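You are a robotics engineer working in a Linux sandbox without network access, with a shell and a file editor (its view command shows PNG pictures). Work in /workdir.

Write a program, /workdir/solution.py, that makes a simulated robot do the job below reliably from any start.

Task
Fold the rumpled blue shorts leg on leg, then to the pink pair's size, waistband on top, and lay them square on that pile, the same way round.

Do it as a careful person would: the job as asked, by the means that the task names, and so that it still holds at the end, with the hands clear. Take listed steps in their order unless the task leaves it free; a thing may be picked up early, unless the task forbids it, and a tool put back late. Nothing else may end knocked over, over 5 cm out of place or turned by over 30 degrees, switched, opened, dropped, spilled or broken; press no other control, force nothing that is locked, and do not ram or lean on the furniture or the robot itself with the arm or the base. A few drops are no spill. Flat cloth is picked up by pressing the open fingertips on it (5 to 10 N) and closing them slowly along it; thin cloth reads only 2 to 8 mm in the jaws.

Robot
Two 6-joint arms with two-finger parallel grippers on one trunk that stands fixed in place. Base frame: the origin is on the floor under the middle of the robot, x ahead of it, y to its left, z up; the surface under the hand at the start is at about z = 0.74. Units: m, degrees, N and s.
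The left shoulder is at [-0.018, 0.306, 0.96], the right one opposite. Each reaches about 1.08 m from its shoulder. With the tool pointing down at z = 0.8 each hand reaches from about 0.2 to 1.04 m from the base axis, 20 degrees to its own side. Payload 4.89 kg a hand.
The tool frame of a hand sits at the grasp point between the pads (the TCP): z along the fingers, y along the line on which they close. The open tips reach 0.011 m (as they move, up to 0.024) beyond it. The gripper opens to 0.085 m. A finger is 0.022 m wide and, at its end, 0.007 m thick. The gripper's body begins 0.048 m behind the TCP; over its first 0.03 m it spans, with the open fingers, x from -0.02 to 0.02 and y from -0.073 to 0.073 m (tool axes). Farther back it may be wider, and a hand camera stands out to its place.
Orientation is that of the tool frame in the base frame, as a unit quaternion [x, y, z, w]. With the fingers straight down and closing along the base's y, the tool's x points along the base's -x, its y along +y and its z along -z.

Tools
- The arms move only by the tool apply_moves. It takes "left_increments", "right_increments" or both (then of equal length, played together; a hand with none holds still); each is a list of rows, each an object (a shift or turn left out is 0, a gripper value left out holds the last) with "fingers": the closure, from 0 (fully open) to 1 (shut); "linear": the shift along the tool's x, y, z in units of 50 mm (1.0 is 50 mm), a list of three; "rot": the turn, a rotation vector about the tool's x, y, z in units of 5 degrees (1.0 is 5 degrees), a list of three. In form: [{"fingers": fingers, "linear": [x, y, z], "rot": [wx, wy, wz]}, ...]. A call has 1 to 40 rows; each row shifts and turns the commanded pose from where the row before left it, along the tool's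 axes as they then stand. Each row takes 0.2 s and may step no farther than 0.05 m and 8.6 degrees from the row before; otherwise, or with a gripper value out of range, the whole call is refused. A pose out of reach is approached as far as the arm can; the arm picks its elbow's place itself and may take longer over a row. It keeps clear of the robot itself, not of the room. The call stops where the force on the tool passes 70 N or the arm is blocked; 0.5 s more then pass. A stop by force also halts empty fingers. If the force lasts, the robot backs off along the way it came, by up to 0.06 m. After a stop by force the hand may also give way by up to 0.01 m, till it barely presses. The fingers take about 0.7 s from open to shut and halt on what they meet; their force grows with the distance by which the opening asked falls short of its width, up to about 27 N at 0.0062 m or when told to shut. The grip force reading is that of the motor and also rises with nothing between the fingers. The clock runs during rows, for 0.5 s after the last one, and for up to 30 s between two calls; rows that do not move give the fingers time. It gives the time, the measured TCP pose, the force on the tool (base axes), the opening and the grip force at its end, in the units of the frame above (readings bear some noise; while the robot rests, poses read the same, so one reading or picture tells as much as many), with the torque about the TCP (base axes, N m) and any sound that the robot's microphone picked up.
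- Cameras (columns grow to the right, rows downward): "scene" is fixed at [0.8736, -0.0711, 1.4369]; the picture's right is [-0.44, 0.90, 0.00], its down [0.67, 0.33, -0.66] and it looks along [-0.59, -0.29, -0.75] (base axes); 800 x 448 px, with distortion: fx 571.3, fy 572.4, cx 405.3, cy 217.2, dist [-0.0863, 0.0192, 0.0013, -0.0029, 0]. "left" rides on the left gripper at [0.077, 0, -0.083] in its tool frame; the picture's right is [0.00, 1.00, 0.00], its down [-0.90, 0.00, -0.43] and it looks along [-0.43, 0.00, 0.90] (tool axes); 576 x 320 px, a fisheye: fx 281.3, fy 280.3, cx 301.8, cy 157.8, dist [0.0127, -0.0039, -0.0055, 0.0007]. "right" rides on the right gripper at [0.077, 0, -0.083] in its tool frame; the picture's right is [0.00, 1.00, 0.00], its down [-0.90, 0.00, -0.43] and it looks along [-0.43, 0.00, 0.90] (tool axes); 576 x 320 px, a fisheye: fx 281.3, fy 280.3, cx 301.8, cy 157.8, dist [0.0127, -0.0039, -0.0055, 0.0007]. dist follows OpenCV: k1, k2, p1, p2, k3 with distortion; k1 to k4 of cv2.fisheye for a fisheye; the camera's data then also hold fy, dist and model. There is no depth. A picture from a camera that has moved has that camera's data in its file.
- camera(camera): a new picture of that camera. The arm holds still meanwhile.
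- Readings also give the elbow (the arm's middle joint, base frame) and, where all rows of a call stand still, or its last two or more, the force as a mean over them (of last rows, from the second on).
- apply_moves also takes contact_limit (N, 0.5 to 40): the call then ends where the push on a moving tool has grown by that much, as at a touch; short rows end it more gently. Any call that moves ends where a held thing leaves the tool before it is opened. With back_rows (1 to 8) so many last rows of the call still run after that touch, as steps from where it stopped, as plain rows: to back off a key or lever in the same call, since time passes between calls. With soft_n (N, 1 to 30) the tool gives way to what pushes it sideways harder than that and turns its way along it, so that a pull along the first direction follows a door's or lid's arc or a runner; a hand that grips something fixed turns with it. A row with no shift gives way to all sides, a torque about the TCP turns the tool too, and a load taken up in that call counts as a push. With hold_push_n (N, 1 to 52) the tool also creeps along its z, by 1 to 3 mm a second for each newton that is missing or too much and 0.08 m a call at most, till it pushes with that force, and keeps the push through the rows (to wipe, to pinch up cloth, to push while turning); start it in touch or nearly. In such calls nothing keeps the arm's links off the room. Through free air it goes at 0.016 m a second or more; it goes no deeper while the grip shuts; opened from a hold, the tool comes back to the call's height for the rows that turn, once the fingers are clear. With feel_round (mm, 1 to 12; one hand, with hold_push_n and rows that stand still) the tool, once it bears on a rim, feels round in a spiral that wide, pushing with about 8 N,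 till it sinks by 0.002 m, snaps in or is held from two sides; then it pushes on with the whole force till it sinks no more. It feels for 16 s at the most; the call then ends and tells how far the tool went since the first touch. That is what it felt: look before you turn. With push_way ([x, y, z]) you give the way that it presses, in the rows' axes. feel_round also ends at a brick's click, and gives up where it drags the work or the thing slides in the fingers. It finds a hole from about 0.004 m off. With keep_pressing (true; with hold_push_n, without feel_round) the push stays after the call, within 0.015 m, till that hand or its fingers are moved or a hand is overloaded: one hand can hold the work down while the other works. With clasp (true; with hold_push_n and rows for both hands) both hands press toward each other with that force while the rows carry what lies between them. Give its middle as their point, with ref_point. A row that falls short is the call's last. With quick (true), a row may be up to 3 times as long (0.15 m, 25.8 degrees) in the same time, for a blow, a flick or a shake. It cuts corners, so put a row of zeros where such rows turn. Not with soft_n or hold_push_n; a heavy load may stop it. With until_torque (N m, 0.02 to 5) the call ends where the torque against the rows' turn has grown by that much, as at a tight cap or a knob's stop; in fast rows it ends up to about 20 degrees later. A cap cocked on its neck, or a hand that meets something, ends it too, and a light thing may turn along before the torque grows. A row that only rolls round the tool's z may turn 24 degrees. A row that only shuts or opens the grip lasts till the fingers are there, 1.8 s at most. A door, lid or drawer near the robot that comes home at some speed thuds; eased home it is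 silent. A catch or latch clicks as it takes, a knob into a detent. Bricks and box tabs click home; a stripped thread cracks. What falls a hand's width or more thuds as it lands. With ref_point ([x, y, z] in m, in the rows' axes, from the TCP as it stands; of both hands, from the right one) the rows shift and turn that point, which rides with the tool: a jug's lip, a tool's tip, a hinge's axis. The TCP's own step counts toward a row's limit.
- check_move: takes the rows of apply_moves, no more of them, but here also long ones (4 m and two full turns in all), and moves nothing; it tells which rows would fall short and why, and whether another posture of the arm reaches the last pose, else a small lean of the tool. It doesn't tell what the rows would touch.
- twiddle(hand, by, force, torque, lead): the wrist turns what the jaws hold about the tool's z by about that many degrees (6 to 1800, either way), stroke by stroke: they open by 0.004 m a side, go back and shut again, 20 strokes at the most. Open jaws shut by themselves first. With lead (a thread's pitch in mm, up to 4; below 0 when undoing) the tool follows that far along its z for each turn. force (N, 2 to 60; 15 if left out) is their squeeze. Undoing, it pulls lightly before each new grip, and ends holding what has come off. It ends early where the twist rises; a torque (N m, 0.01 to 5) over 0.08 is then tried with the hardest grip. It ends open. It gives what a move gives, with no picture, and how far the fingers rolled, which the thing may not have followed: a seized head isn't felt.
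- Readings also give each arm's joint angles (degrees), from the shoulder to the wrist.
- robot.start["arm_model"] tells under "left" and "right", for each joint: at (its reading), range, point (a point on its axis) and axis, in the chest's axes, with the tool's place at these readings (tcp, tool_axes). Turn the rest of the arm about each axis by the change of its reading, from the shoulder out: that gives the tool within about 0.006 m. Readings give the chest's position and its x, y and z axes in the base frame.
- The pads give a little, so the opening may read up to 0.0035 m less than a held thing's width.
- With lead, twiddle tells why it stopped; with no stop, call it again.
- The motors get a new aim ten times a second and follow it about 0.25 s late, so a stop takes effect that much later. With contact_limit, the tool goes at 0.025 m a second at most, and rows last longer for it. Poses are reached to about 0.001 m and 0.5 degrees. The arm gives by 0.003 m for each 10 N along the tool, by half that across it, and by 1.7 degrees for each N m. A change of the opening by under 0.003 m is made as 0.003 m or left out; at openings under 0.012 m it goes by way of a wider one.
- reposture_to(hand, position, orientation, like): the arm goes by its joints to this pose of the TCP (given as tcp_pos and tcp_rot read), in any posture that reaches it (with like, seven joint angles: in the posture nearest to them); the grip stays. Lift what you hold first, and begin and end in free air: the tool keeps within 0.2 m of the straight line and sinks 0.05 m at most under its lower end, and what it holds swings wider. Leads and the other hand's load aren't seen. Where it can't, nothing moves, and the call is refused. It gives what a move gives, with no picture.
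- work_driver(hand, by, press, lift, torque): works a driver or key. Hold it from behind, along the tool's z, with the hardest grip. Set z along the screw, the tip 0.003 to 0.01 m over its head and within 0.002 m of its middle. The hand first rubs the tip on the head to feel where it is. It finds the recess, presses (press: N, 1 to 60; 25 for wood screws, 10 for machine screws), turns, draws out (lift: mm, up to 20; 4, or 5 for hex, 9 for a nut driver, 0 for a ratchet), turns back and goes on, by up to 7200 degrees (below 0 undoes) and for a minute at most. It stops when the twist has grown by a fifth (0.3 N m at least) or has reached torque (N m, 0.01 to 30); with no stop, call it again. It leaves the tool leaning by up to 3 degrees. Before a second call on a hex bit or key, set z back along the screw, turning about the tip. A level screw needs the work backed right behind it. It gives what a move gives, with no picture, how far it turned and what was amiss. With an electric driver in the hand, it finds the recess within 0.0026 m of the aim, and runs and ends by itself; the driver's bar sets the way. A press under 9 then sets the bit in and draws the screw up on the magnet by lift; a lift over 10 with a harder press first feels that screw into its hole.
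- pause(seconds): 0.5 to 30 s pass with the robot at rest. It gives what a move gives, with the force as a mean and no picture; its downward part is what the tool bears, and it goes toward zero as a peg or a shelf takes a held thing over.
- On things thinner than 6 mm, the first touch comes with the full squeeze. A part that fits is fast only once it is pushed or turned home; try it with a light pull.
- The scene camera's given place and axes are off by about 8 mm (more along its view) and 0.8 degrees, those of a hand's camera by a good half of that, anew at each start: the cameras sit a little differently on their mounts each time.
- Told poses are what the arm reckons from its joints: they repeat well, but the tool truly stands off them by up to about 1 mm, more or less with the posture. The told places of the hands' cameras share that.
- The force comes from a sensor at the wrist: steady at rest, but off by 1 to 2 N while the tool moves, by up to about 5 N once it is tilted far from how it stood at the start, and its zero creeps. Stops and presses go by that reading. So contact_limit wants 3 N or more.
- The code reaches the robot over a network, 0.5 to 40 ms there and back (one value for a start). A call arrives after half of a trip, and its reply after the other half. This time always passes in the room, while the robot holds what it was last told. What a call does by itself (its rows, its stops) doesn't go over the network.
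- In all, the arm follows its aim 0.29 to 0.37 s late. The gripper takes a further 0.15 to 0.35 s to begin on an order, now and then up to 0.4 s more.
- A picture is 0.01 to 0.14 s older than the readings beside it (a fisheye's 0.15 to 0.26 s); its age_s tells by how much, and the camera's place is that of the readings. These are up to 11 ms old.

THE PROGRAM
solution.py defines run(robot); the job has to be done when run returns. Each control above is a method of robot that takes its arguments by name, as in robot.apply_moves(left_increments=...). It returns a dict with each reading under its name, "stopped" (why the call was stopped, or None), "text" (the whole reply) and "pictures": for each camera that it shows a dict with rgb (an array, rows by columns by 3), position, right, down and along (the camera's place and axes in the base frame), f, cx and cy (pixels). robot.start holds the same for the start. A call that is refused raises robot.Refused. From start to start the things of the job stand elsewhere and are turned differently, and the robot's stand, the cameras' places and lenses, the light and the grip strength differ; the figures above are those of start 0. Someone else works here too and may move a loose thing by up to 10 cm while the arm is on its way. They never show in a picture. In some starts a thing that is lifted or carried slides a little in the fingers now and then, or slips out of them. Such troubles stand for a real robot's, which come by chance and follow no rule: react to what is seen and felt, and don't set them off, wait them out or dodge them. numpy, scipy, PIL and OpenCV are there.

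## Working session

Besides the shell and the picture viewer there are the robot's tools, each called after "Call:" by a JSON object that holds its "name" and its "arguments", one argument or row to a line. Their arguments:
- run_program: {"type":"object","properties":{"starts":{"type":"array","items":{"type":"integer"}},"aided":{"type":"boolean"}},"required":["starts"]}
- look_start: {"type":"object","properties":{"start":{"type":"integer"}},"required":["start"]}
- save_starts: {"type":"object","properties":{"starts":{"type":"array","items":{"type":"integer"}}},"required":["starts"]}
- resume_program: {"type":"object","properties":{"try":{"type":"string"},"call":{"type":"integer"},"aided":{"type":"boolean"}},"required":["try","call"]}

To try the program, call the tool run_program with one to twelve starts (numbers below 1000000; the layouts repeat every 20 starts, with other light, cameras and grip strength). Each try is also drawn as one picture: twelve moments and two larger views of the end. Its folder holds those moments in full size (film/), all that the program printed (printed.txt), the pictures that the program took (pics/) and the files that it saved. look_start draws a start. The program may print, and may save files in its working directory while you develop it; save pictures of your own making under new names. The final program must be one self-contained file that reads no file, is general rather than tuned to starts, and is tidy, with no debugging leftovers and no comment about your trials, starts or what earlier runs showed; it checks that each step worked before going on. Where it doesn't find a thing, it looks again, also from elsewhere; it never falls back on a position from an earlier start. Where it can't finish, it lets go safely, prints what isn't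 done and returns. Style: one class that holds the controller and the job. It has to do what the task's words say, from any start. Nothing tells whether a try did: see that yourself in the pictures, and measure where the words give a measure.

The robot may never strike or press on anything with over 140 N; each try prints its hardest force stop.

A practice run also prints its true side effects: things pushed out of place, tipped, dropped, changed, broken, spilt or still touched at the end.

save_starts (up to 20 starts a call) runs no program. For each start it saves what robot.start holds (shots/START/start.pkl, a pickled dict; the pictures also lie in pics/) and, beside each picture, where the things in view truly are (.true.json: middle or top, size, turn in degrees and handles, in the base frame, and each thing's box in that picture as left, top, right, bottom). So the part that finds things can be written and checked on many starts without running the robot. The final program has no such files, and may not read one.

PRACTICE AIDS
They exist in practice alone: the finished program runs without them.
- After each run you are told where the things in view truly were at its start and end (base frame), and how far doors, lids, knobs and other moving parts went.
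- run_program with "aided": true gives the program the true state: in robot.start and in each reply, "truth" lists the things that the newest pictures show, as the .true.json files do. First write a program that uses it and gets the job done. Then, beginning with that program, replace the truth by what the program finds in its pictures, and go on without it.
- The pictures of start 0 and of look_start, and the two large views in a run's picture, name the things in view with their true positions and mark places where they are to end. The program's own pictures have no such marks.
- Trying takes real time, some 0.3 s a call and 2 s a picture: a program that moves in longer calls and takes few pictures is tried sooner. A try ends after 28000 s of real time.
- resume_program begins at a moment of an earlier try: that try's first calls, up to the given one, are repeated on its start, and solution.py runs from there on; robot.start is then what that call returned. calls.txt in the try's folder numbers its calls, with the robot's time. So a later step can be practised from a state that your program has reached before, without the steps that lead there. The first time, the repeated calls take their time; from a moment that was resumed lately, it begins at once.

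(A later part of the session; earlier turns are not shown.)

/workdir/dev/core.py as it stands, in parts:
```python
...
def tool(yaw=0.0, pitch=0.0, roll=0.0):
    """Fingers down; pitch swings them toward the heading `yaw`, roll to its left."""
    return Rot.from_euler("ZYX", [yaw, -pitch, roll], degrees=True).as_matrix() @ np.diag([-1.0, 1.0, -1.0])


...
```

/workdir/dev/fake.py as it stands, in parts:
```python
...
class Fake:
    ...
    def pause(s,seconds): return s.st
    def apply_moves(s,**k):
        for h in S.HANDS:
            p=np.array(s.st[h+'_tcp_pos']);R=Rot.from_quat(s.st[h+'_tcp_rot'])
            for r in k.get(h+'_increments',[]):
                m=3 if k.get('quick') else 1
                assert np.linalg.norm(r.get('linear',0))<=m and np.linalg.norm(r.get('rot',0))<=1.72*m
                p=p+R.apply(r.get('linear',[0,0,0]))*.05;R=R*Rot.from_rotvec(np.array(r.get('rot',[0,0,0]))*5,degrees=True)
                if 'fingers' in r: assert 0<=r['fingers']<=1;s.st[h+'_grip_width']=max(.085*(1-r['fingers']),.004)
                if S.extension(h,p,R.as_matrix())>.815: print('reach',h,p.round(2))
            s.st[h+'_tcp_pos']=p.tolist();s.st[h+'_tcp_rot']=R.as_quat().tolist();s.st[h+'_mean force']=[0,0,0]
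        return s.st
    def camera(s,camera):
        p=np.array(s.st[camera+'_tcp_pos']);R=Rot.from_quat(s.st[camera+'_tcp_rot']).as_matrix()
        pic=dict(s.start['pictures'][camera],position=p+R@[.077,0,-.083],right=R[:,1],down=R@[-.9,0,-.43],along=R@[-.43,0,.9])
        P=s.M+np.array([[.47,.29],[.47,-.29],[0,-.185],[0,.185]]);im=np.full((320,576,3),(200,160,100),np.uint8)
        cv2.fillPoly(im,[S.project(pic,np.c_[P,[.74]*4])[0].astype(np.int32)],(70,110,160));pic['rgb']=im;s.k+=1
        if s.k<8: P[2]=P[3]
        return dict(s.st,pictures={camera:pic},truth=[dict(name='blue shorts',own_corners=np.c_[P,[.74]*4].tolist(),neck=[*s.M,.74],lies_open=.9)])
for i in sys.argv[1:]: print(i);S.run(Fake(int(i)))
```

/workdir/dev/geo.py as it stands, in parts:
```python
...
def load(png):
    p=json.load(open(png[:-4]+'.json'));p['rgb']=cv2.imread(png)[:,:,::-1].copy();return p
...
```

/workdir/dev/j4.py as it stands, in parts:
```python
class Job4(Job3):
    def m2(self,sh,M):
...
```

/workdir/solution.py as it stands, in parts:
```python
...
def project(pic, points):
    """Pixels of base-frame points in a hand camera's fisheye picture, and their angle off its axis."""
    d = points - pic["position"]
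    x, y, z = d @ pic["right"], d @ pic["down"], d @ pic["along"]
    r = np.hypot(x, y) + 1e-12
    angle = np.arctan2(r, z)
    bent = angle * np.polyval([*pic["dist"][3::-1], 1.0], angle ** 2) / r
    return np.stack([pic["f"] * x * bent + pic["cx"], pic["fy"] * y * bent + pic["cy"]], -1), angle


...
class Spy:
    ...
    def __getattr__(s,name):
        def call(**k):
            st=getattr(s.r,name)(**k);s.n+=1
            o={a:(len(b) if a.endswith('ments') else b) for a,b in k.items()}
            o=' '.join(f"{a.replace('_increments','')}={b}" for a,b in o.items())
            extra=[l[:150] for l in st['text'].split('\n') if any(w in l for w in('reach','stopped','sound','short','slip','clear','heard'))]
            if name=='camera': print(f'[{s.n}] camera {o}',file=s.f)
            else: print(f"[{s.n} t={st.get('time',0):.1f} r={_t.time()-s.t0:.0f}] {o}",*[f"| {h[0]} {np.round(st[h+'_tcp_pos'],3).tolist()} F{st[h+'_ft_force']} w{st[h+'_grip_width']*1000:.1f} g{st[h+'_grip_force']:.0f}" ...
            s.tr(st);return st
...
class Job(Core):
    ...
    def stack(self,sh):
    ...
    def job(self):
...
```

Call:
{"name": "run_program", "arguments": {
  "starts": [0,5,3],
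  "aided": true
}}

```text
start 0: the program ran to its end; ended at 17 s after 13 calls; force stops 0; side effects: none; picture: runs/023_start0/film.png
truly, at the start (base frame, m): blue shorts middle [0.58, -0.301, 0.762], its own corners (two of the hem, then the upper outer ends) [[0.577, -0.32, 0.741], [0.613, -0.212, 0.741], [0.501, -0.314, 0.778], [0.668, -0.246, 0.741]], the middle of its top edge [0.614, -0.246, 0.741], 28% lying open; white miniature middle [0.569, 0.107, 0.768], turned -84.0 degrees; teal miniature middle [0.505, 0.107, 0.768], turned -86.0 degrees; orange miniature middle [0.633, 0.107, 0.768], turned -95.0 degrees; folded pink shorts middle [0.522, -0.766, 0.764], turned -89.0 degrees; red miniature middle [0.569, 0.171, 0.768], turned -89.0 degrees; purple miniature middle [0.505, 0.171, 0.768], turned -91.0 degrees; folded grey shorts middle [0.504, -0.781, 0.748], turned -91.0 degrees; blue miniature middle [0.633, 0.171, 0.768], turned -87.0 degrees; ribboned lid middle [0.402, 0.17, 0.769], turned 0.0 degrees; pink miniature middle [0.569, 0.235, 0.768], turned -94.0 degrees; yellow miniature middle [0.505, 0.235, 0.768], turned -96.0 degrees; green miniature middle [0.633, 0.235, 0.768], turned -92.0 degrees
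truly, at the end (base frame, m): blue shorts middle [0.58, -0.301, 0.762], its own corners (two of the hem, then the upper outer ends) [[0.577, -0.32, 0.741], [0.613, -0.212, 0.741], [0.501, -0.314, 0.778], [0.668, -0.246, 0.741]], the middle of its top edge [0.614, -0.246, 0.741], 28% lying open; folded grey shorts middle [0.506, -0.763, 0.748], turned -91.0 degrees; folded pink shorts middle [0.521, -0.764, 0.764], turned -90.0 degrees; yellow miniature middle [0.505, 0.235, 0.768], turned -96.0 degrees; ribboned lid middle [0.402, 0.17, 0.769], turned 0.0 degrees; pink miniature middle [0.569, 0.235, 0.768], turned -94.0 degrees; purple miniature middle [0.505, 0.171, 0.768], turned -91.0 degrees; red miniature middle [0.569, 0.171, 0.768], turned -89.0 degrees; green miniature middle [0.633, 0.235, 0.768], turned -92.0 degrees; teal miniature middle [0.505, 0.107, 0.768], turned -86.0 degrees; blue miniature middle [0.633, 0.171, 0.768], turned -87.0 degrees; white miniature middle [0.569, 0.107, 0.768], turned -84.0 degrees
[([0.522, -0.713, 0.764], -89.0), ([0.503, -0.728, 0.748], -92.0)]
[([0.52, -0.745, 0.764], -90.0), ([0.504, -0.746, 0.748], -91.0)]
[([0.521, -0.764, 0.764], -90.0), ([0.506, -0.763, 0.748], -91.0)]

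start 5: the program ran to its end; ended at 16 s after 13 calls; force stops 0; side effects: none; picture: runs/023_start5/film.png
truly, at the start (base frame, m): blue shorts middle [0.63, -0.298, 0.762], its own corners (two of the hem, then the upper outer ends) [[0.623, -0.317, 0.741], [0.678, -0.217, 0.741], [0.55, -0.298, 0.778], [0.726, -0.259, 0.741]], the middle of its top edge [0.672, -0.25, 0.741], 28% lying open; folded pink shorts middle [0.572, -0.716, 0.764], turned -89.0 degrees; folded grey shorts middle [0.554, -0.731, 0.748], turned -91.0 degrees; teal miniature middle [0.555, 0.157, 0.768], turned -86.0 degrees; ribboned lid middle [0.452, 0.22, 0.769], turned 0.0 degrees; white miniature middle [0.619, 0.157, 0.768], turned -84.0 degrees; purple miniature middle [0.555, 0.221, 0.768], turned -91.0 degrees; red miniature middle [0.619, 0.221, 0.768], turned -89.0 degrees; orange miniature middle [0.683, 0.157, 0.768], turned -95.0 degrees; yellow miniature middle [0.555, 0.285, 0.768], turned -96.0 degrees; blue miniature middle [0.683, 0.221, 0.768], turned -87.0 degrees
truly, at the end (base frame, m): blue shorts middle [0.63, -0.298, 0.762], its own corners (two of the hem, then the upper outer ends) [[0.623, -0.317, 0.741], [0.678, -0.217, 0.741], [0.55, -0.298, 0.778], [0.726, -0.259, 0.741]], the middle of its top edge [0.672, -0.25, 0.741], 28% lying open; folded grey shorts middle [0.557, -0.71, 0.748], turned -91.0 degrees; folded pink shorts middle [0.574, -0.713, 0.764], turned -89.0 degrees; ribboned lid middle [0.452, 0.22, 0.769], turned 0.0 degrees; yellow miniature middle [0.555, 0.285, 0.768], turned -96.0 degrees; purple miniature middle [0.555, 0.221, 0.768], turned -91.0 degrees; pink miniature middle [0.619, 0.285, 0.768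], turned -94.0 degrees; teal miniature middle [0.555, 0.157, 0.768], turned -86.0 degrees; red miniature middle [0.619, 0.221, 0.768], turned -89.0 degrees; white miniature middle [0.619, 0.157, 0.768], turned -84.0 degrees; green miniature middle [0.683, 0.285, 0.768], turned -92.0 degrees
[([0.573, -0.644, 0.764], -89.0), ([0.554, -0.659, 0.748], -92.0)]
[([0.573, -0.695, 0.764], -89.0), ([0.557, -0.693, 0.748], -91.0)]
[([0.574, -0.713, 0.764], -89.0), ([0.557, -0.71, 0.748], -91.0)]

start 3: the program ran to its end; ended at 16 s after 13 calls; force stops 0; side effects: none; picture: runs/023_start3/film.png
truly, at the start (base frame, m): blue shorts middle [0.509, -0.177, 0.762], its own corners (two of the hem, then the upper outer ends) [[0.503, -0.196, 0.741], [0.553, -0.093, 0.741], [0.429, -0.18, 0.778], [0.603, -0.134, 0.741]], the middle of its top edge [0.549, -0.127, 0.741], 28% lying open; white miniature middle [0.569, 0.207, 0.768], turned -84.0 degrees; teal miniature middle [0.505, 0.207, 0.768], turned -86.0 degrees; folded pink shorts middle [0.522, -0.666, 0.764], turned -89.0 degrees; orange miniature middle [0.633, 0.207, 0.768], turned -95.0 degrees; folded grey shorts middle [0.504, -0.68, 0.748], turned -91.0 degrees; red miniature middle [0.569, 0.271, 0.768], turned -89.0 degrees; purple miniature middle [0.505, 0.271, 0.768], turned -91.0 degrees; blue miniature middle [0.633, 0.271, 0.768], turned -87.0 degrees; ribboned lid middle [0.402, 0.27, 0.769], turned 0.0 degrees; pink miniature middle [0.569, 0.335, 0.768], turned -94.0 degrees; yellow miniature middle [0.505, 0.335, 0.768], turned -96.0 degrees; green miniature middle [0.633, 0.335, 0.768], turned -92.0 degrees
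truly, at the end (base frame, m): blue shorts middle [0.509, -0.177, 0.762], its own corners (two of the hem, then the upper outer ends) [[0.503, -0.196, 0.741], [0.553, -0.093, 0.741], [0.429, -0.18, 0.778], [0.603, -0.134, 0.741]], the middle of its top edge [0.549, -0.127, 0.741], 28% lying open; folded grey shorts middle [0.51, -0.662, 0.748], turned -90.0 degrees; folded pink shorts middle [0.526, -0.663, 0.764], turned -89.0 degrees; ribboned lid middle [0.402, 0.27, 0.769], turned 0.0 degrees; purple miniature middle [0.505, 0.271, 0.768], turned -91.0 degrees; yellow miniature middle [0.505, 0.335, 0.768], turned -96.0 degrees; teal miniature middle [0.505, 0.207, 0.768], turned -86.0 degrees; red miniature middle [0.569, 0.271, 0.768], turned -89.0 degrees; pink miniature middle [0.569, 0.335, 0.768], turned -94.0 degrees; white miniature middle [0.569, 0.207, 0.768], turned -84.0 degrees; blue miniature middle [0.633, 0.271, 0.768], turned -87.0 degrees; green miniature middle [0.633, 0.335, 0.768], turned -92.0 degrees; orange miniature middle [0.633, 0.207, 0.768], turned -95.0 degrees
[([0.526, -0.593, 0.764], -89.0), ([0.507, -0.608, 0.748], -92.0)]
[([0.525, -0.644, 0.764], -89.0), ([0.509, -0.645, 0.748], -91.0)]
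[([0.526, -0.663, 0.764], -89.0), ([0.51, -0.662, 0.748], -90.0)]
```

```bash
cd /workdir && for s in 0 5; do grep -v -e "^    T" -e camera runs/023_start$s/log.txt | sed 's/push_way=[^]]*]//' | cut -c1-170; done
```

```text
[1 t=2.5 r=2] left=5 quick=True | l [0.451, 0.3, 1.14] F[-0.2, -0.2, 0.4] w85.3 g0
[2 t=4.5 r=4] right=6 quick=True | r [0.517, -0.717, 0.853] F[0.1, -0.2, 0.6] w85.3 g0
[3 t=6.0 r=5] right=4 | r [0.518, -0.716, 0.787] F[-0.3, -0.6, 0.3] w85.3 g0
[4 t=7.6 r=8] right=5 hold_push_n=8  | r [0.518, -0.716, 0.781] F[-0.9, 1.0, 6.4] w85.3 g0
[5 t=9.6 r=12] right=7 hold_push_n=8  | r [0.518, -0.638, 0.781] F[-0.8, -6.0, 7.2] w85.7 g0
[6 t=10.7 r=14] right=2 | r [0.517, -0.636, 0.857] F[-0.6, -0.4, 0.0] w85.3 g0
[8 t=12.7 r=17] right=6 | r [0.513, -0.52, 0.763] F[-0.7, 0.3, 0.6] w85.3 g0
[9 t=14.5 r=20] right=6 | r [0.513, -0.572, 0.762] F[-0.8, 3.2, 0.2] w85.3 g0
[11 t=15.6 r=23] right=2 | r [0.513, -0.591, 0.763] F[-1.2, 3.6, 3.2] w85.3 g0
[12 t=16.8 r=24] right=3 | r [0.512, -0.521, 0.849] F[-0.9, -0.1, 0.5] w85.3 g0
[1 t=1.6 r=1] left=4 quick=True | l [0.449, 0.3, 1.14] F[0.2, -0.8, 0.1] w85.1 g0
[2 t=3.5 r=3] right=6 quick=True | r [0.567, -0.667, 0.852] F[0.1, 0.3, -0.1] w85.1 g0
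[3 t=4.9 r=4] right=4 | r [0.567, -0.665, 0.787] F[0.4, 0.0, -0.2] w85.1 g0
[4 t=6.6 r=7] right=5 hold_push_n=16  | r [0.568, -0.665, 0.78] F[-1.4, 1.5, 16.5] w85.5 g1
[5 t=8.7 r=11] right=7 hold_push_n=16  | r [0.568, -0.591, 0.78] F[-0.6, -10.8, 14.8] w86.1 g1
[6 t=9.7 r=13] right=2 | r [0.567, -0.586, 0.852] F[0.0, -0.2, -0.5] w85.1 g0
[8 t=11.6 r=18] right=6 | r [0.563, -0.45, 0.763] F[0.3, -0.4, 0.0] w85.1 g0
[9 t=13.9 r=27] right=8 | r [0.563, -0.522, 0.763] F[0.2, 3.7, 2.7] w85.1 g0
[11 t=15.0 r=30] right=2 | r [0.563, -0.54, 0.763] F[0.1, 4.5, 4.4] w85.5 g1
[12 t=16.3 r=32] right=3 | r [0.562, -0.452, 0.848] F[0.4, -0.6, 0.0] w85.1 g0
```

```bash
cd /workdir
python3 - <<'E'
import cv2,glob,numpy as np
fs=sorted(glob.glob('runs/010*/v*open.png'));print(len(fs))
ims=[]
for f in fs[:28]:
    i=cv2.resize(cv2.imread(f)[20:350,30:390],None,fx=.62,fy=.62,interpolation=cv2.INTER_AREA);cv2.putText(i,f[14:-9],(2,12),0,.4,(0,0,0),1);ims.append(i)
while len(ims)%7: ims.append(ims[0]*0)
cv2.imwrite('dev/m2.png',np.vstack([np.hstack(ims[i:i+7]) for i in range(0,len(ims),7)]))
E
```

```text
26
```

View /workdir/dev/m2.png

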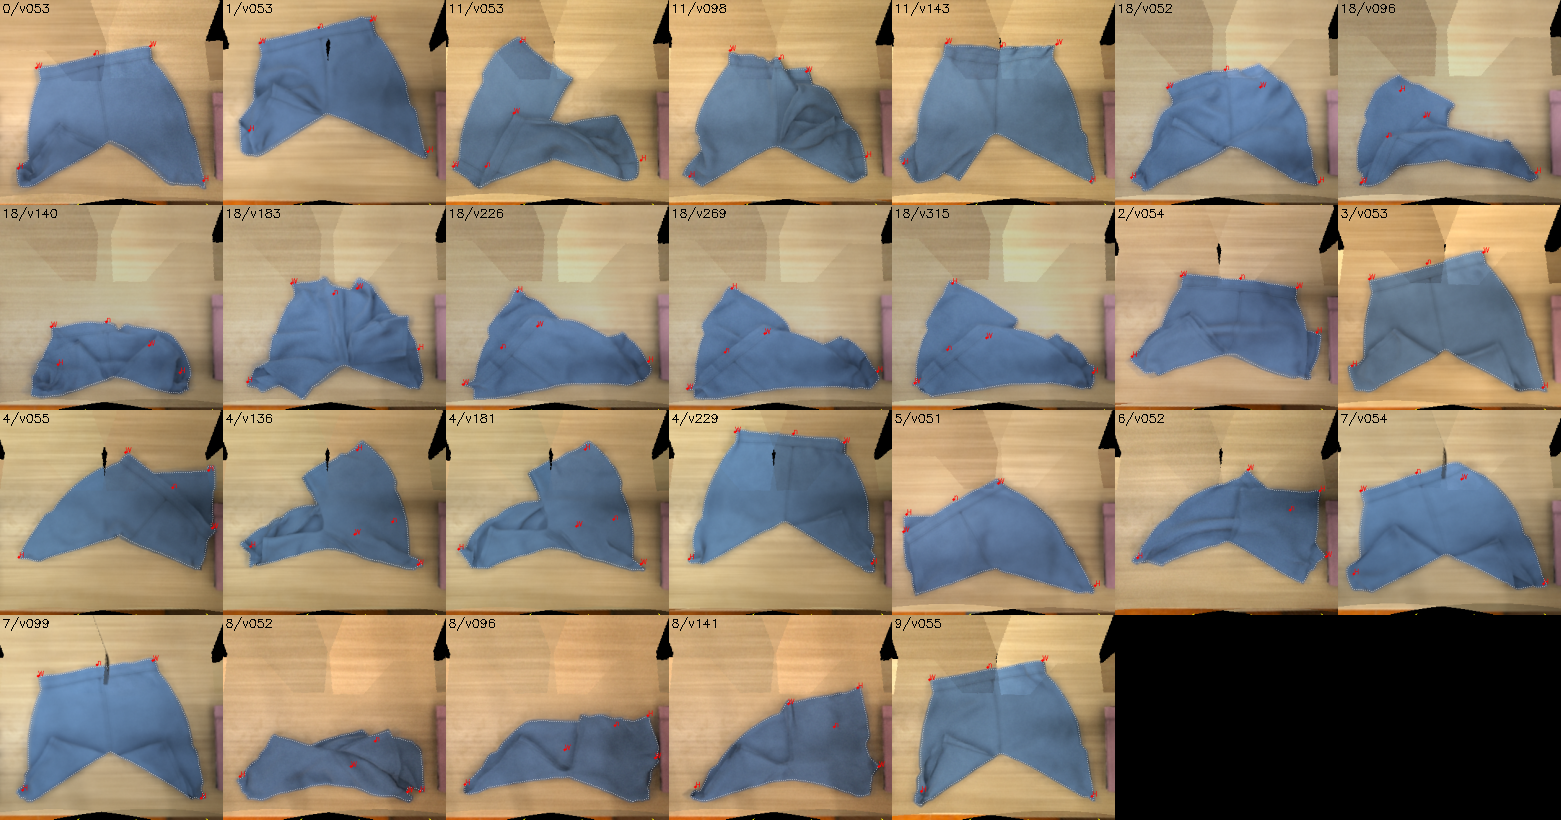

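```bash
cd /workdir && python3 - <<'E'
import cv2,glob,numpy as np
fs=[sorted(glob.glob(f'runs/010_start{k}/v*heap.png'))[0] for k in (2,18,6)]
cv2.imwrite('dev/m2.png',np.hstack([cv2.resize(cv2.imread(f)[90:350,80:330],None,fx=1.8,fy=1.8,interpolation=cv2.INTER_CUBIC) for f in fs]))
E
```

```text
(no output)
```

View /workdir/dev/m2.png

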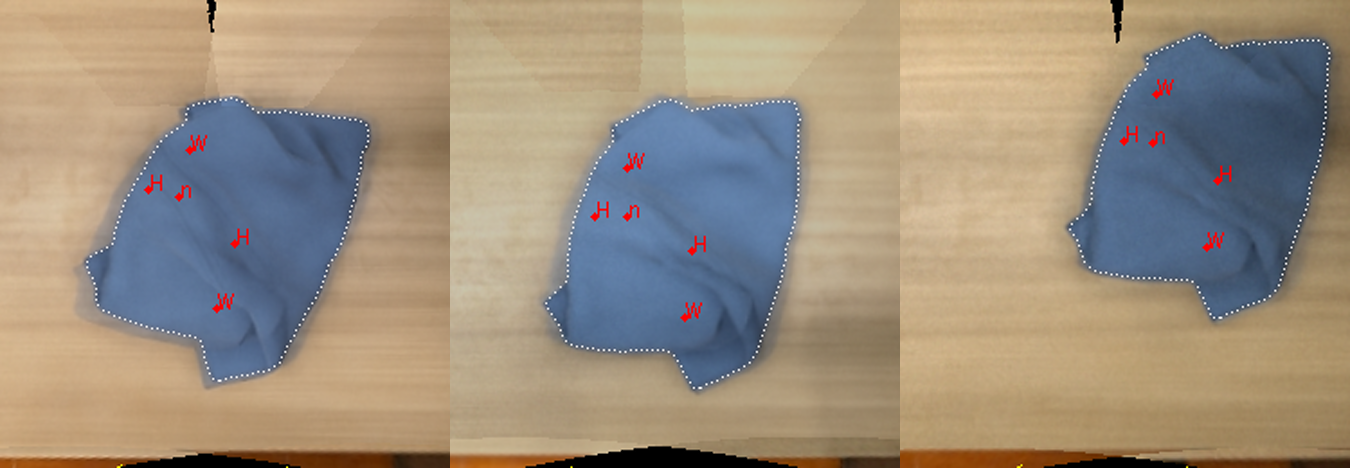

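```bash
cd /workdir && python3 - <<'E'
import sys;sys.path.insert(0,'dev')
from geo import *
import glob,pickle
s=pickle.load(open('shots/0/start.pkl','rb'))
print({k:(v if k!='joints' else [(j['at'],j['range']) for j in v]) for k,v in s['arm_model']['right'].items()})
print([k for k in s if k not in('pictures',)])
import matplotlib
E
python3 - <<'E'
import cv2,glob,numpy as np
H=np.zeros((400,500),np.float32)
for f in glob.glob('/workdir/shots/*/pics/*t.png')+[f for d in glob.glob('/workdir/runs/010*') for f in sorted(glob.glob(d+'/pics/*t.png'))[2:9]]:
    im=cv2.GaussianBlur(cv2.imread(f).astype(np.float32),(0,0),1)+5
    b,g,r=np.log(im).transpose(2,0,1);ok=im.max(2)>70
    H+=np.histogram2d((r+b-2*g)[ok],(b-r)[ok],bins=(400,500),range=((-.8,1.2),(-1.5,1)))[0]
im=cv2.applyColorMap((np.log1p(H)/np.log1p(H.max())*255).astype(np.uint8),cv2.COLORMAP_JET)
for v in np.arange(-1.5,1.01,.25): c=int((v+1.5)*200);im[::6,min(c,499)]=255;cv2.putText(im,f'{v:g}',(c,395),0,.35,(255,255,255))
for v in np.arange(-.8,1.2,.2): c=int(round((v+.8)*200));im[c,::6]=255;cv2.putText(im,f'{v:.1f}',(0,c),0,.35,(255,255,255))
t=[cv2.resize(cv2.imread(glob.glob(f'/workdir/shots/{k}/pics/*scene.png')[0]),(178,100),interpolation=cv2.INTER_AREA) for k in range(20)]
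cv2.imwrite('/workdir/dev/m2.png',np.hstack([im,np.vstack([np.hstack(t[i:i+5]) for i in range(0,20,5)])]))
E
```

```text
{'at': [-29.04, -12.35, 0.0, 122.47, 110.01, 89.93, -29.17], 'range': [[-170.0, 170.0], [-95.0, 112.0], [0.0, 0.0], [2.0, 164.0], [-66.0, 273.0], [-170.0, 170.0], [-175.0, 175.0]], 'point': [[0.06, -0.42, 0.0], [0.127, -0.2994, 0.0], [0.127, -0.2994, 0.0], [-0.0161, -0.3698, 0.4152], [0.3057, -0.5484, 0.2803], [0.3674, -0.4374, 0.2803], [0.4547, -0.4858, 0.1801]], 'axis': [[0.0, 0.0, 1.0], [0.4854, 0.8743, 0.0], [0.0, 0.0, 0.0], [0.4854, 0.8743, 0.0], [-0.4854, -0.8743, 0.0], [-0.8743, 0.4854, 0.0019], [-0.0011, 0.0019, -1.0]], 'slides': [False, False, False, False, False, False, False], 'tcp': [0.4545, -0.4855, 0.0381], 'tool_axes': [[-1.0, -0.0023, 0.0011], [-0.0023, 1.0, 0.0019], [-0.0011, 0.0019, -1.0]]}
['stopped', 'text', 'time', 'left_tcp_pos', 'left_tcp_rot', 'left_ft_force', 'left_ft_torque', 'left_grip_width', 'left_grip_force', 'left_joint angles', 'left_elbow', 'right_tcp_pos', 'right_tcp_rot', 'right_ft_force', 'right_ft_torque', 'right_grip_width', 'right_grip_force', 'right_joint angles', 'right_elbow', 'chest position', 'chest axes', 'arm_model']Traceback (most recent call last):
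  File "<stdin>", line 7, in <module>
ModuleNotFoundError: No module named 'matplotlib'
```

View /workdir/dev/m2.png

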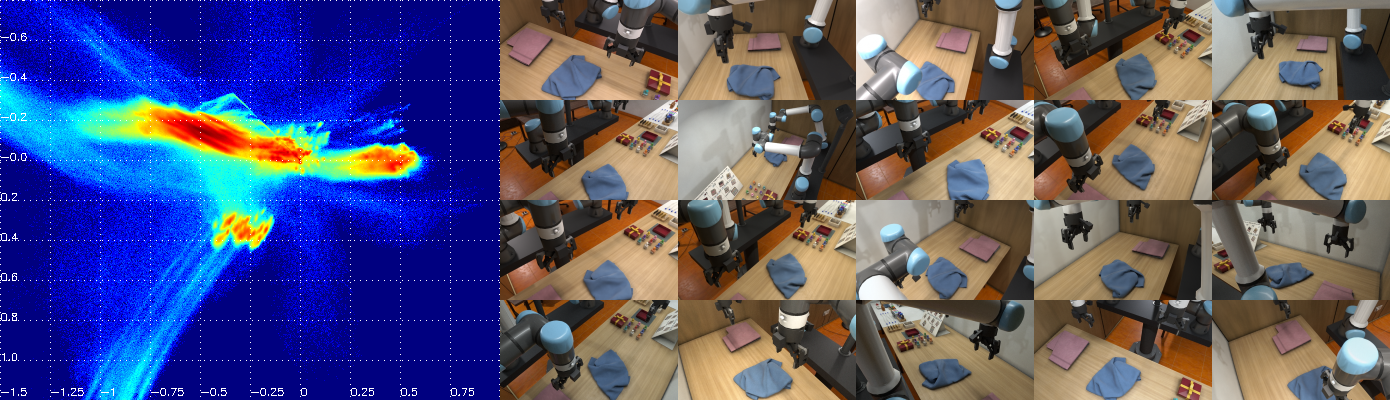

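```bash
cd /workdir && cat > dev/main.py <<'E'
"""Folds the blue shorts leg on leg, then to the pink pair's size, and lays them on that pile.

A pose is [x, y, z, yaw, lean_x, lean_y]: the place of the shut fingertips, the tool's turn about
the vertical, and how far the fingers swing from straight down toward the base's x and y (degrees).
"""
from itertools import combinations, permutations, product
from types import SimpleNamespace

import cv2
import numpy as np
from scipy import ndimage, optimize
from scipy.spatial.transform import Rotation as Rot

HANDS = ("left", "right")
SIDE = {"left": 1.0, "right": -1.0}
TABLE = 0.74
PILE = 0.032
JAW = 0.085
TIP = 0.023
CAMERA = np.array([0.077, 0.0, -0.083 - TIP])
STRETCHED = 0.80
GIRTH = np.array([0.085, 0.085, 0.08, 0.08, 0.08, 0.07, 0.04])
CELL = 0.002
GRID = np.stack(np.meshgrid(np.arange(0.1, 1.3, CELL), np.arange(-1.1, 1.1, CELL), indexing="ij"), -1)


def unit(v):
    return np.asarray(v, float) / (np.linalg.norm(v) + 1e-12)


def distance(a, b):
    return np.linalg.norm(np.subtract(a, b), axis=-1)


def heading(v):
    return float(np.degrees(np.arctan2(v[1], v[0])))


def toward(angle):
    return np.array([np.cos(np.radians(angle)), np.sin(np.radians(angle))])


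def left_of(v):
    return np.array([-v[1], v[0]])


def wrap(angle, period=360.0):
    return (angle + period / 2) % period - period / 2


# ---------------------------------------------------------------- the arms

def pose_at(xy, height, yaw, lean=(0.0, 0.0)):
    return np.array([xy[0], xy[1], TABLE + height, yaw, lean[0], lean[1]])


def axes(pose):
    swing = Rot.from_rotvec([pose[5], -pose[4], 0.0], degrees=True)
    return (swing * Rot.from_rotvec([0.0, 0.0, pose[3]], degrees=True)).as_matrix() * [-1, 1, -1]


def shortening(opening):
    """How far the fingertips draw back as the jaws open."""
    return TIP + 0.0332 - np.sqrt(0.0572 ** 2 - (opening / 2 - 0.006) ** 2)


def shoulder(hand):
    return np.array([0.06, 0.42 * SIDE[hand], 0.96])


def pan(hand, wrist):
    """The heading of the arm's plane when its wrist is there."""
    d = wrist[:2] - shoulder(hand)[:2]
    return heading(d) + SIDE[hand] * np.degrees(np.arcsin(min(0.134 / np.linalg.norm(d), 1.0)))


def skeleton(hand, pose):
    """Both sides of the elbow, the three wrist joints, the gripper's body and its camera."""
    R = axes(pose)
    wrist = pose[:3] - (0.242 + TIP) * R[:, 2]
    out = np.append(toward(pan(hand, wrist)), 0.0)
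    across = np.append(left_of(out), 0.0)
    offset = 0.134 * SIDE[hand] * across
    knuckle = wrist - 0.1 * unit(np.cross(R[:, 2], across))
    arm = knuckle + offset - shoulder(hand)
    length = np.linalg.norm(arm)
    rise = np.arctan2(arm[2], arm @ out) + np.arccos(min((0.425 ** 2 + length ** 2 - 0.392 ** 2) / (0.85 * length), 1.0))
    elbow = shoulder(hand) + 0.425 * (np.cos(rise) * out + [0, 0, np.sin(rise)])
    return np.array([elbow - offset, elbow, knuckle + offset, knuckle, wrist,
                     pose[:3] - 0.09 * R[:, 2], pose[:3] + R @ CAMERA])


def trespass(poses, room):
    """By how much the poses overstep the arms' reach, the walls, the table and each other (m)."""
    over, beads = [], []
    for hand, pose in poses.items():
        bones = skeleton(hand, pose)
        over += [distance(bones[2], shoulder(hand)) - STRETCHED,
                 0.3 - distance(bones[4, :2], shoulder(hand)[:2]),
                 max(np.max(bones[:, 0] + GIRTH), pose[0] + 0.04) - room.back,
                 room.side - min(np.min(bones[:, 1] - GIRTH), pose[1] - 0.03),
                 min(pose[2], TABLE + 0.1) + 0.045 - bones[6, 2]]
        chain = np.column_stack([bones, 0.88 * GIRTH])
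        beads.append(np.linspace(chain[:-1], chain[1:], 6).reshape(-1, 4))
    if len(beads) == 2:
        a, b = beads[0][:, None], beads[1]
        over.append(np.max(a[..., 3] + b[:, 3] - distance(a[..., :3], b[:, :3])))
    return np.maximum(over, 0.0)


def leaned(poses, room):
    """The poses with the fingers leaned by as little as makes them workable."""
    def with_lean(extra):
        return {h: p + [0, 0, 0, 0, *e] for (h, p), e in zip(poses.items(), extra.reshape(-1, 2))}

    def cost(extra):
        return np.append(extra, 2000 * trespass(with_lean(extra), room))

    if not trespass(poses, room).any():
        return poses
    return with_lean(optimize.least_squares(cost, np.ones(2 * len(poses)), bounds=(-55, 55), ftol=1e-3, max_nfev=30).x)


def workable(poses, room):
    """The leaned poses, drawn in toward easy reach together where leaning is not enough."""
    for _ in range(30):
        result = leaned(poses, room)
        over = trespass(result, room).max()
        if over < 0.006:
            break
        inward = unit([0.55, 0.0] - np.mean([p[:2] for p in poses.values()], 0)) * [1.0, 0.3]
        poses = {h: p + [*unit(inward) * max(over, 0.01), 0, 0, 0, 0] for h, p in poses.items()}
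    return result


# ---------------------------------------------------------------- the pictures

def project(pic, points):
    """Pixels of base-frame points in a hand camera's fisheye picture, and their angle off its axis."""
    x, y, z = np.moveaxis((points - pic.position) @ pic.axes, -1, 0)
    r = np.hypot(x, y) + 1e-12
    angle = np.arctan2(r, z)
    bent = angle * np.polyval([*pic.dist[3::-1], 1.0], angle ** 2) / r
    return np.stack([pic.f * x * bent + pic.cx, pic.fy * y * bent + pic.cy], -1).astype(np.float32), angle


def past_fingers(pic, pose):
    """The pixels that the open fingers of the camera's own hand leave free."""
    mask = np.ones(pic.rgb.shape[:2], np.uint8)
    parts = (((-0.016, 0.016), (0.037, 0.057), (-0.053, -0.008)), ((-0.02, 0.022), (0.034, 0.072), (-0.073, -0.045)))
    for side, part in product((-1, 1), parts):
        box = np.array(list(product(*part))) * [1, side, 1]
        cv2.fillConvexPoly(mask, cv2.convexHull(project(pic, pose[:3] + box @ axes(pose).T)[0].astype(np.int32)), 0)
    return mask


def top_view(pictures, height):
    """The pictures merged into a map of the level plane that high over the table."""
    plane = np.dstack([GRID, np.full(GRID.shape[:2], TABLE + height)])
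    total, weights = np.zeros(plane.shape), np.zeros(plane.shape[:2])
    for pic in pictures:
        pixels, angle = project(pic, plane)
        weight = cv2.remap(pic.free, pixels, None, cv2.INTER_NEAREST) * (angle < 0.98) / distance(plane, pic.position) ** 16
        total += cv2.remap(pic.rgb, pixels, None, cv2.INTER_LINEAR, borderMode=cv2.BORDER_REPLICATE) * weight[..., None]
        weights += weight
    rgb = total / np.maximum(weights, 1e-9)[..., None]
    r, g, b = np.log(cv2.GaussianBlur(rgb, (0, 0), 0.8) + 5).transpose(2, 0, 1)
    cold, magenta = b - r, r + b - 2 * g
    return SimpleNamespace(rgb=rgb, seen=weights > 0, cold=cold, magenta=magenta, blue=cold > 0.14,
                           pink=(magenta > 0.15) & (cold > -0.62) & (cold < 0.05))


def mount_error(first, second):
    """The camera's turn and shift on its mount, from two pictures taken at one place with the hand turned."""
    views = [top_view([pic], 0.01) for pic in (first, second)]
    grey = [v.rgb[..., 0] / (cv2.GaussianBlur(v.rgb[..., 0], (0, 0), 6) + 10) for v in views]
    grey = [np.clip(250 * g - 110, 0, 255).astype(np.uint8) for g in grey]
    shared = ndimage.minimum_filter(views[0].seen & views[1].seen, 41).astype(np.uint8)
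    spots = cv2.goodFeaturesToTrack(grey[0], 80, 0.02, 8, mask=shared, blockSize=9)
    if spots is None:
        return np.zeros(6)
    moved, found, _ = cv2.calcOpticalFlowPyrLK(*grey, spots, None, winSize=(25, 25), maxLevel=1)
    marks = [np.insert(GRID[0, 0] + CELL * p[found == 1][:, ::-1], 2, TABLE + 0.01, 1) for p in (spots, moved)]

    def corrected(pic, points, error):
        rays = Rot.from_rotvec(pic.axes @ error[:3]).apply(points - pic.position)
        origin = pic.position + pic.axes @ error[3:]
        return (origin + rays * (points[:, 2:] - origin[2]) / rays[:, 2:])[:, :2]

    def misfit(error):
        apart = corrected(first, marks[0], error) - corrected(second, marks[1], error)
        return np.append(np.arcsinh(apart / 0.0007), error / np.repeat([0.008, 0.004], 3))

    return optimize.least_squares(misfit, np.zeros(6), x_scale=0.005).x


def patch(mask, least=0.012):
    """The largest patch in a mask of the map, or None if it is smaller than `least` (m^2)."""
    labels, _ = ndimage.label(ndimage.binary_opening(mask, np.ones((3, 3))))
    sizes = np.bincount(labels.ravel(), minlength=2)[1:] * CELL ** 2
    if sizes.max() < least:
        return None
    mask = ndimage.binary_fill_holes(labels == 1 + sizes.argmax())
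    contour = cv2.findContours(mask.astype(np.uint8), cv2.RETR_EXTERNAL, cv2.CHAIN_APPROX_NONE)[0][0][:, 0]
    points = GRID[mask]
    return SimpleNamespace(mask=mask, points=points, centre=points.mean(0), area=len(points) * CELL ** 2,
                           outline=GRID[contour[:, 1], contour[:, 0]])


def extreme(shape, direction):
    return shape.outline[np.argmax(shape.outline @ direction)]


def inward(shape, point):
    return unit(shape.points[distance(shape.points, point) < 0.045].mean(0) - point)


def corners(shape):
    """The outline's outward corners, each with its angle."""
    angles = np.array([np.sum(distance(shape.points, p) < 0.04) for p in shape.outline[::2]]) * CELL ** 2 * 360 / (np.pi * 0.04 ** 2)
    angles += np.linspace(0, 0.01, len(angles))
    sharp = (angles == ndimage.minimum_filter1d(angles, 21, mode="wrap")) & (angles < 150)
    return list(zip(shape.outline[::2][sharp], angles[sharp]))


def notches(shape):
    """The deepest point of each bay in the outline, with the bay's depth and width."""
    hull = np.sort(cv2.convexHull(shape.outline.astype(np.float32), returnPoints=False).ravel())
    for a, b in zip(hull, np.append(hull[1:], hull[0] + len(shape.outline))):
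        bay = np.take(shape.outline, range(a, b + 1), 0, mode="wrap")
        depth = np.abs((bay - bay[0]) @ left_of(unit(bay[-1] - bay[0])))
        if depth.max() > 0.03:
            yield bay[depth > depth.max() - 0.004].mean(0), depth.max()


def find_waistband(shape):
    """The waistband's ends and the crotch, if the shorts lie spread with these in their outline."""
    best = None
    for ((a, angle_a), (b, angle_b)), (crotch, depth) in product(combinations(corners(shape), 2), notches(shape)):
        middle, across = (a + b) / 2, unit(a - b)
        down = left_of(across) * np.sign(left_of(across) @ (crotch - middle))
        edge = np.linspace(a, b, 12)
        flaws = [(distance(a, b) - 0.36) / 0.06, ((crotch - middle) @ down - 0.29) / 0.06, (crotch - middle) @ across / 0.08,
                 distance(edge[:, None], shape.outline).min(1).max() / 0.035, max(angle_a, angle_b) / 140, 0.13 / shape.area]
        if np.abs(flaws).max() < 1 and (best is None or np.linalg.norm(flaws) < best.flaw):
            best = SimpleNamespace(ends=(a, b), middle=middle, down=down, crotch=crotch, depth=depth, flaw=np.linalg.norm(flaws))
    return best


def lies_flat(shape, waist):
    """Whether both legs lie out straight beside each other."""
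    down = unit(waist.crotch - waist.middle)
    probes = [waist.crotch + down * along + left_of(down) * side * out
              for side in (-1, 1) for along, out in ((0.135, 0.1), (0.125, 0.18), (0.0, 0.215))]
    return shape.area > 0.19 and all(distance(shape.points, p).min() < 0.004 for p in probes)


def find_strip(shape):
    """The corners of the shorts, if they lie smoothly leg on leg."""
    down = np.linalg.eigh(np.cov(shape.points.T))[1][:, 1]
    down *= -np.sign(np.sum(((shape.points - shape.centre) @ down) ** 3))
    out = left_of(down)
    waist_in, waist_out, hem_in, hem_out = (extreme(shape, a * down + b * out) for a, b in ((-1, -0.9), (-1, 0.7), (1, -0.8), (1, 0.8)))
    flaws = [(distance(waist_in, waist_out) - 0.18) / 0.035, (distance(hem_in, hem_out) - 0.235) / 0.045,
             (distance(waist_in, hem_in) - 0.47) / 0.04, (distance(waist_out, hem_out) - 0.465) / 0.05, (shape.area - 0.113) / 0.014]
    return SimpleNamespace(waist_in=waist_in, waist_out=waist_out, hem_in=hem_in, hem_out=hem_out, down=down, out=out,
                           flaws=np.array(flaws))


def find_pile(shape):
    """The pink pair's middle and size, the way from its fold to its waistband, and that to its open side."""
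    centre, size, angle = cv2.minAreaRect(shape.outline.astype(np.float32))
    out = toward(angle if size[0] > size[1] else angle + 90)
    empty = centre - shape.centre
    return SimpleNamespace(centre=np.array(centre), size=np.sort(size), out=out * np.sign(out @ empty),
                           up=left_of(out) * np.sign(left_of(out) @ empty))


def find_room(view, shorts, pink):
    """The table's near edge, the walls behind it and beside the pile, and where other things begin on its left."""
    cloth = ndimage.maximum_filter(shorts.mask | pink.mask, 13)
    around = ndimage.maximum_filter(shorts.mask, 61) & view.seen & ~cloth
    clear = cloth | ((np.abs(view.cold - np.median(view.cold[around])) < 0.24) & (view.magenta < 0.08))
    xs, ys = GRID[:, 0, 0], GRID[0, :, 1]
    lane = np.abs(ys - shorts.centre[1]) < 0.25
    off = xs[clear[:, lane].mean(1) < 0.4]
    near, back = np.max(off[off < shorts.centre[0]], initial=xs[0]), np.min(off[off > shorts.centre[0]], initial=xs[-1])
    things = ndimage.binary_opening(view.seen & ~clear, np.ones((5, 5)))[(xs > near + 0.03) & (xs < back - 0.03)]
    left = np.min(ys[things.any(0) & (ys > shorts.points[:, 1].max())], initial=shorts.centre[1] + 0.45)
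    return SimpleNamespace(near=near, back=back - 0.01, left=left, side=pink.points[:, 1].min() - 0.025)


# ---------------------------------------------------------------- the robot and its job

class Setback(Exception):
    """A step went wrong; the hands let go and the job goes on from what is then seen."""


class ShortsFolder:
    def __init__(self, robot):
        self.robot = robot
        self.state = robot.start
        self.mounts = {h: np.zeros(6) for h in HANDS}
        self.room = SimpleNamespace(back=np.inf, side=-np.inf)
        self.pile = None
        self.let_go = []

    # Moving

    def pose(self, hand):
        R = Rot.from_quat(self.state[hand + "_tcp_rot"]).as_matrix()
        tip = self.state[hand + "_tcp_pos"] + TIP * R[:, 2]
        _, _, z, w = Rot.from_matrix(R * [-1, 1, -1]).as_quat()
        arm = pan(hand, tip - 0.265 * R[:, 2])
        lean = unit(R[:2, 2]) * np.degrees(np.arccos(min(-R[2, 2], 1.0)))
        return np.array([*tip, arm + wrap(2 * heading((w, z)) - arm), *lean])

    def send(self, rows, **options):
        self.state = self.robot.apply_moves(**{h + "_increments": r for h, r in rows.items()}, **options)
        if self.state["stopped"]:
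            raise Setback(self.state["stopped"])

    def follow(self, path, speed, opening=None):
        """Takes the hands in straight lines through a list of {hand: pose}."""
        step, turn = 0.2 * speed, 15.0 if speed > 0.22 else 7.0
        at = {h: self.pose(h) for h in path[0]}
        rows = {h: [] for h in at}
        for goal in path:
            count = int(max(max(distance(goal[h][:3], at[h][:3]) / step, distance(goal[h][3:], at[h][3:]) / turn) for h in at)) + 1
            for h in at:
                line = np.linspace(at[h], goal[h], count + 1)
                for a, b in zip(line, line[1:]):
                    A, B = axes(a), axes(b)
                    shift = b[:3] - a[:3] - TIP * (B[:, 2] - A[:, 2])
                    rows[h].append({"linear": (A.T @ shift / 0.05).tolist(),
                                    "rot": (Rot.from_matrix(A.T @ B).as_rotvec(degrees=True) / 5).tolist(),
                                    **({} if opening is None else {"fingers": 1 - opening / JAW})})
            at = goal
        for i in range(0, max(map(len, rows.values())), 40):
            self.send({h: r[i:i + 40] for h, r in rows.items()}, quick=speed > 0.22)
        if any(distance(self.pose(h)[:3], at[h][:3]) > 0.025 for h in at):
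            raise Setback("a hand fell short of its goal")

    def move(self, path, speed=0.4, opening=None):
        """Follows the path, with the fingers leaned as reach, the walls and the other arm demand."""
        at = {h: self.pose(h) for h in path[0]}
        steps = []
        for goal in path:
            count = int(max(distance(goal[h][:3], at[h][:3]) for h in at) / 0.12) + 1
            steps += [workable({h: at[h] + (goal[h] - at[h]) * (i + 1) / count for h in at}, self.room) for i in range(count)]
            at = goal
        self.follow(steps, speed, opening)

    def lifted(self, hands, by):
        return {h: self.pose(h) + [0, 0, by, 0, 0, 0] for h in hands}

    # Looking

    def look(self, places, yaws, height=0.54):
        """Pictures from straight above the places, {hand: xy}."""
        goals = {}
        for h, xy in places.items():
            goals[h] = pose_at(xy, height, yaws[h], -15 * toward(yaws[h]))
            goals[h][:3] -= axes(goals[h]) @ CAMERA
        self.move([goals], opening=JAW)
        self.state = self.robot.pause(seconds=0.5)
        pictures = []
        for h in places:
            pic = SimpleNamespace(**self.robot.camera(camera=h)["pictures"][h])
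            told = np.column_stack([pic.right, pic.down, pic.along])
            pic.axes = told @ Rot.from_rotvec(self.mounts[h][:3]).as_matrix()
            pic.position = pic.position + told @ self.mounts[h][3:]
            pic.free = past_fingers(pic, self.pose(h))
            pictures.append(pic)
        return pictures

    def look_around(self, xy, yaw=90.0):
        return self.look({h: np.add(xy, [0, 0.18 * SIDE[h]]) for h in HANDS}, {h: yaw * SIDE[h] for h in HANDS})

    def get_bearings(self):
        """Finds the shorts and the pile, trues the hand cameras and measures the free part of the table."""
        for place in ((0.52, 0.05), (0.7, 0.05), (0.52, 0.3)):
            view = top_view(self.look_around(place, 0.0), 0.02)
            shorts, pink = patch(view.blue), patch(view.pink)
            if shorts and pink:
                break
        else:
            raise Setback("the blue shorts and the pink pair are not both in sight")
        self.room.side = pink.points[:, 1].min() - 0.025
        for h, *pair in zip(HANDS, self.look_around(shorts.centre, 0.0), self.look_around(shorts.centre)):
            self.mounts[h] = mount_error(*pair)
        pictures = self.look_around(shorts.centre) + self.look_around(shorts.centre, 0.0)
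        pink = self.see_pile(pink.centre)
        view = top_view(pictures, 0.0)
        self.room = find_room(view, patch(view.blue) or shorts, pink)
        self.home = self.pile.centre
        self.middle = np.array([(self.room.near + self.room.back) / 2, (self.room.left + pink.points[:, 1].max()) / 2])

    def see_pile(self, about):
        view = top_view(self.look({"right": about + [0, 0.07]}, {"right": 0.0}, 0.5), PILE - 0.004)
        pink = patch(view.pink)
        self.pile = find_pile(pink)
        return pink

    def survey(self):
        view = top_view(self.look_around(self.middle - [0.05, 0]), 0.008)
        return patch(view.blue)

    # Holding cloth

    def surface(self, xy):
        offset = xy - self.pile.centre
        return PILE if np.all(np.abs([offset @ self.pile.up, offset @ self.pile.out]) < self.pile.size / 2 + 0.02) else 0.0

    def plan_pinches(self, grips, turn, free=0.0):
        """The best poses for {hand: (xy, heading of the jaws)} from which the hands can turn on by `turn`, and their cost."""
        choices = []
        for h, (xy, jaws) in grips.items():
            options = []
            for flip, off, pitch in product((-90, 90), np.arange(-free, free + 1, 30.0), range(-32, 33, 8)):
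                yaw = pan(h, xy) + wrap(jaws + flip + off - pan(h, xy))
                height = self.surface(xy) + 0.003 + 0.011 * abs(np.sin(np.radians(pitch)))
                pose = pose_at(xy, height, yaw, pitch * toward(yaw))
                twist = max(abs(yaw - pan(h, xy)), abs(yaw + turn + 25))
                options.append((abs(pitch) + 0.4 * abs(off) + 0.02 * twist + 10 * max(twist - 135, 0) + 1e4 * trespass({h: pose}, self.room).max(), pose))
            choices.append(sorted(options, key=lambda option: option[0])[:14])
        plans = [(dict(zip(grips, poses)), sum(costs)) for costs, poses in (zip(*pair) for pair in product(*choices))]
        return min(((poses, cost + 1e4 * trespass(poses, self.room).max()) for poses, cost in plans), key=lambda plan: plan[1])

    def pinch(self, poses, opening):
        """Presses the open fingertips on the cloth, closes them along it and lifts it a little."""
        def tips(height):
            return {h: p + [*(shortening(opening) * axes(p)[:, 2] + [0, 0, height]), 0, 0, 0] for h, p in poses.items()}

        self.move([tips(0.1)], opening=opening)
        self.follow([tips(0.03), tips(0.01), tips(0.003), tips(0.0)], 0.2)
        for _ in range(3):
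            light = [h for h in poses if self.state[h + "_ft_force"][2] < 3.5]
            if light:
                self.send({h: [{}] * 4 for h in light}, hold_push_n=7)
        widths = [*np.linspace(opening, 0.014, int(opening / 0.008)), 0.0]
        closing = [{"fingers": 1 - b / JAW, "linear": [0, 0, (shortening(b) - shortening(a)) / 0.05]} for a, b in zip(widths, widths[1:])]
        self.send({h: closing + [{}] * 5 + [{"linear": (axes(p)[2] * rise / 0.05).tolist()} for rise in (0.002, 0.002, 0.004, 0.004, 0.008)]
                   for h, p in poses.items()})
        self.tighten(poses)

    def tighten(self, hands):
        """Shuts weak grips anew and checks that there is cloth in them."""
        for _ in range(2):
            weak = [h for h in hands if self.state[h + "_grip_force"] < 12]
            if weak:
                self.send({h: [{"fingers": 1 - (self.state[h + "_grip_width"] + 0.003) / JAW}, {"fingers": 1.0}] for h in weak})
        if not all(map(self.holds, hands)):
            raise Setback("a hand has no cloth in it")

    def holds(self, hand):
        return 0.0008 < self.state[hand + "_grip_width"] < 0.03

    def carry(self, path, speed=0.18):
        self.move(path, speed)
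        if not all(map(self.holds, path[0])):
            raise Setback("the cloth slipped out of a hand")

    def release(self, hands, opening=0.045):
        self.send({h: [{"fingers": 1 - opening / JAW}] for h in hands})
        self.let_go = [self.pose(h)[:2] for h in hands]
        self.move([self.lifted(hands, 0.1)], 0.2)

    def hold(self):
        """What both hands hold, as (middle x, y, height, heading from right to left, span), and a function from such figures to poses."""
        now = {h: self.pose(h) for h in HANDS}
        line, middle = now["left"][:2] - now["right"][:2], (now["left"] + now["right"]) / 2

        def poses(x, y, height, angle, span, tilt=0.0):
            half = span / 2 * toward(tilt)
            return {h: pose_at((x, y) + SIDE[h] * half[0] * toward(angle), height - SIDE[h] * half[1],
                               now[h][3] + wrap(angle - heading(line))) for h in HANDS}

        return np.array([*middle[:2], middle[2] - TABLE, 90 + wrap(heading(line) - 90), np.linalg.norm(line)]), poses

    def tension(self):
        line = unit(self.pose("left")[:3] - self.pose("right")[:3])
        return np.subtract(self.state["right_ft_force"], self.state["left_ft_force"]) @ line / 2

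    # The steps of the job

    def trail(self, hand):
        """Lets the shorts hang free from one hand and draws them out along the table."""
        start = self.pose(hand)
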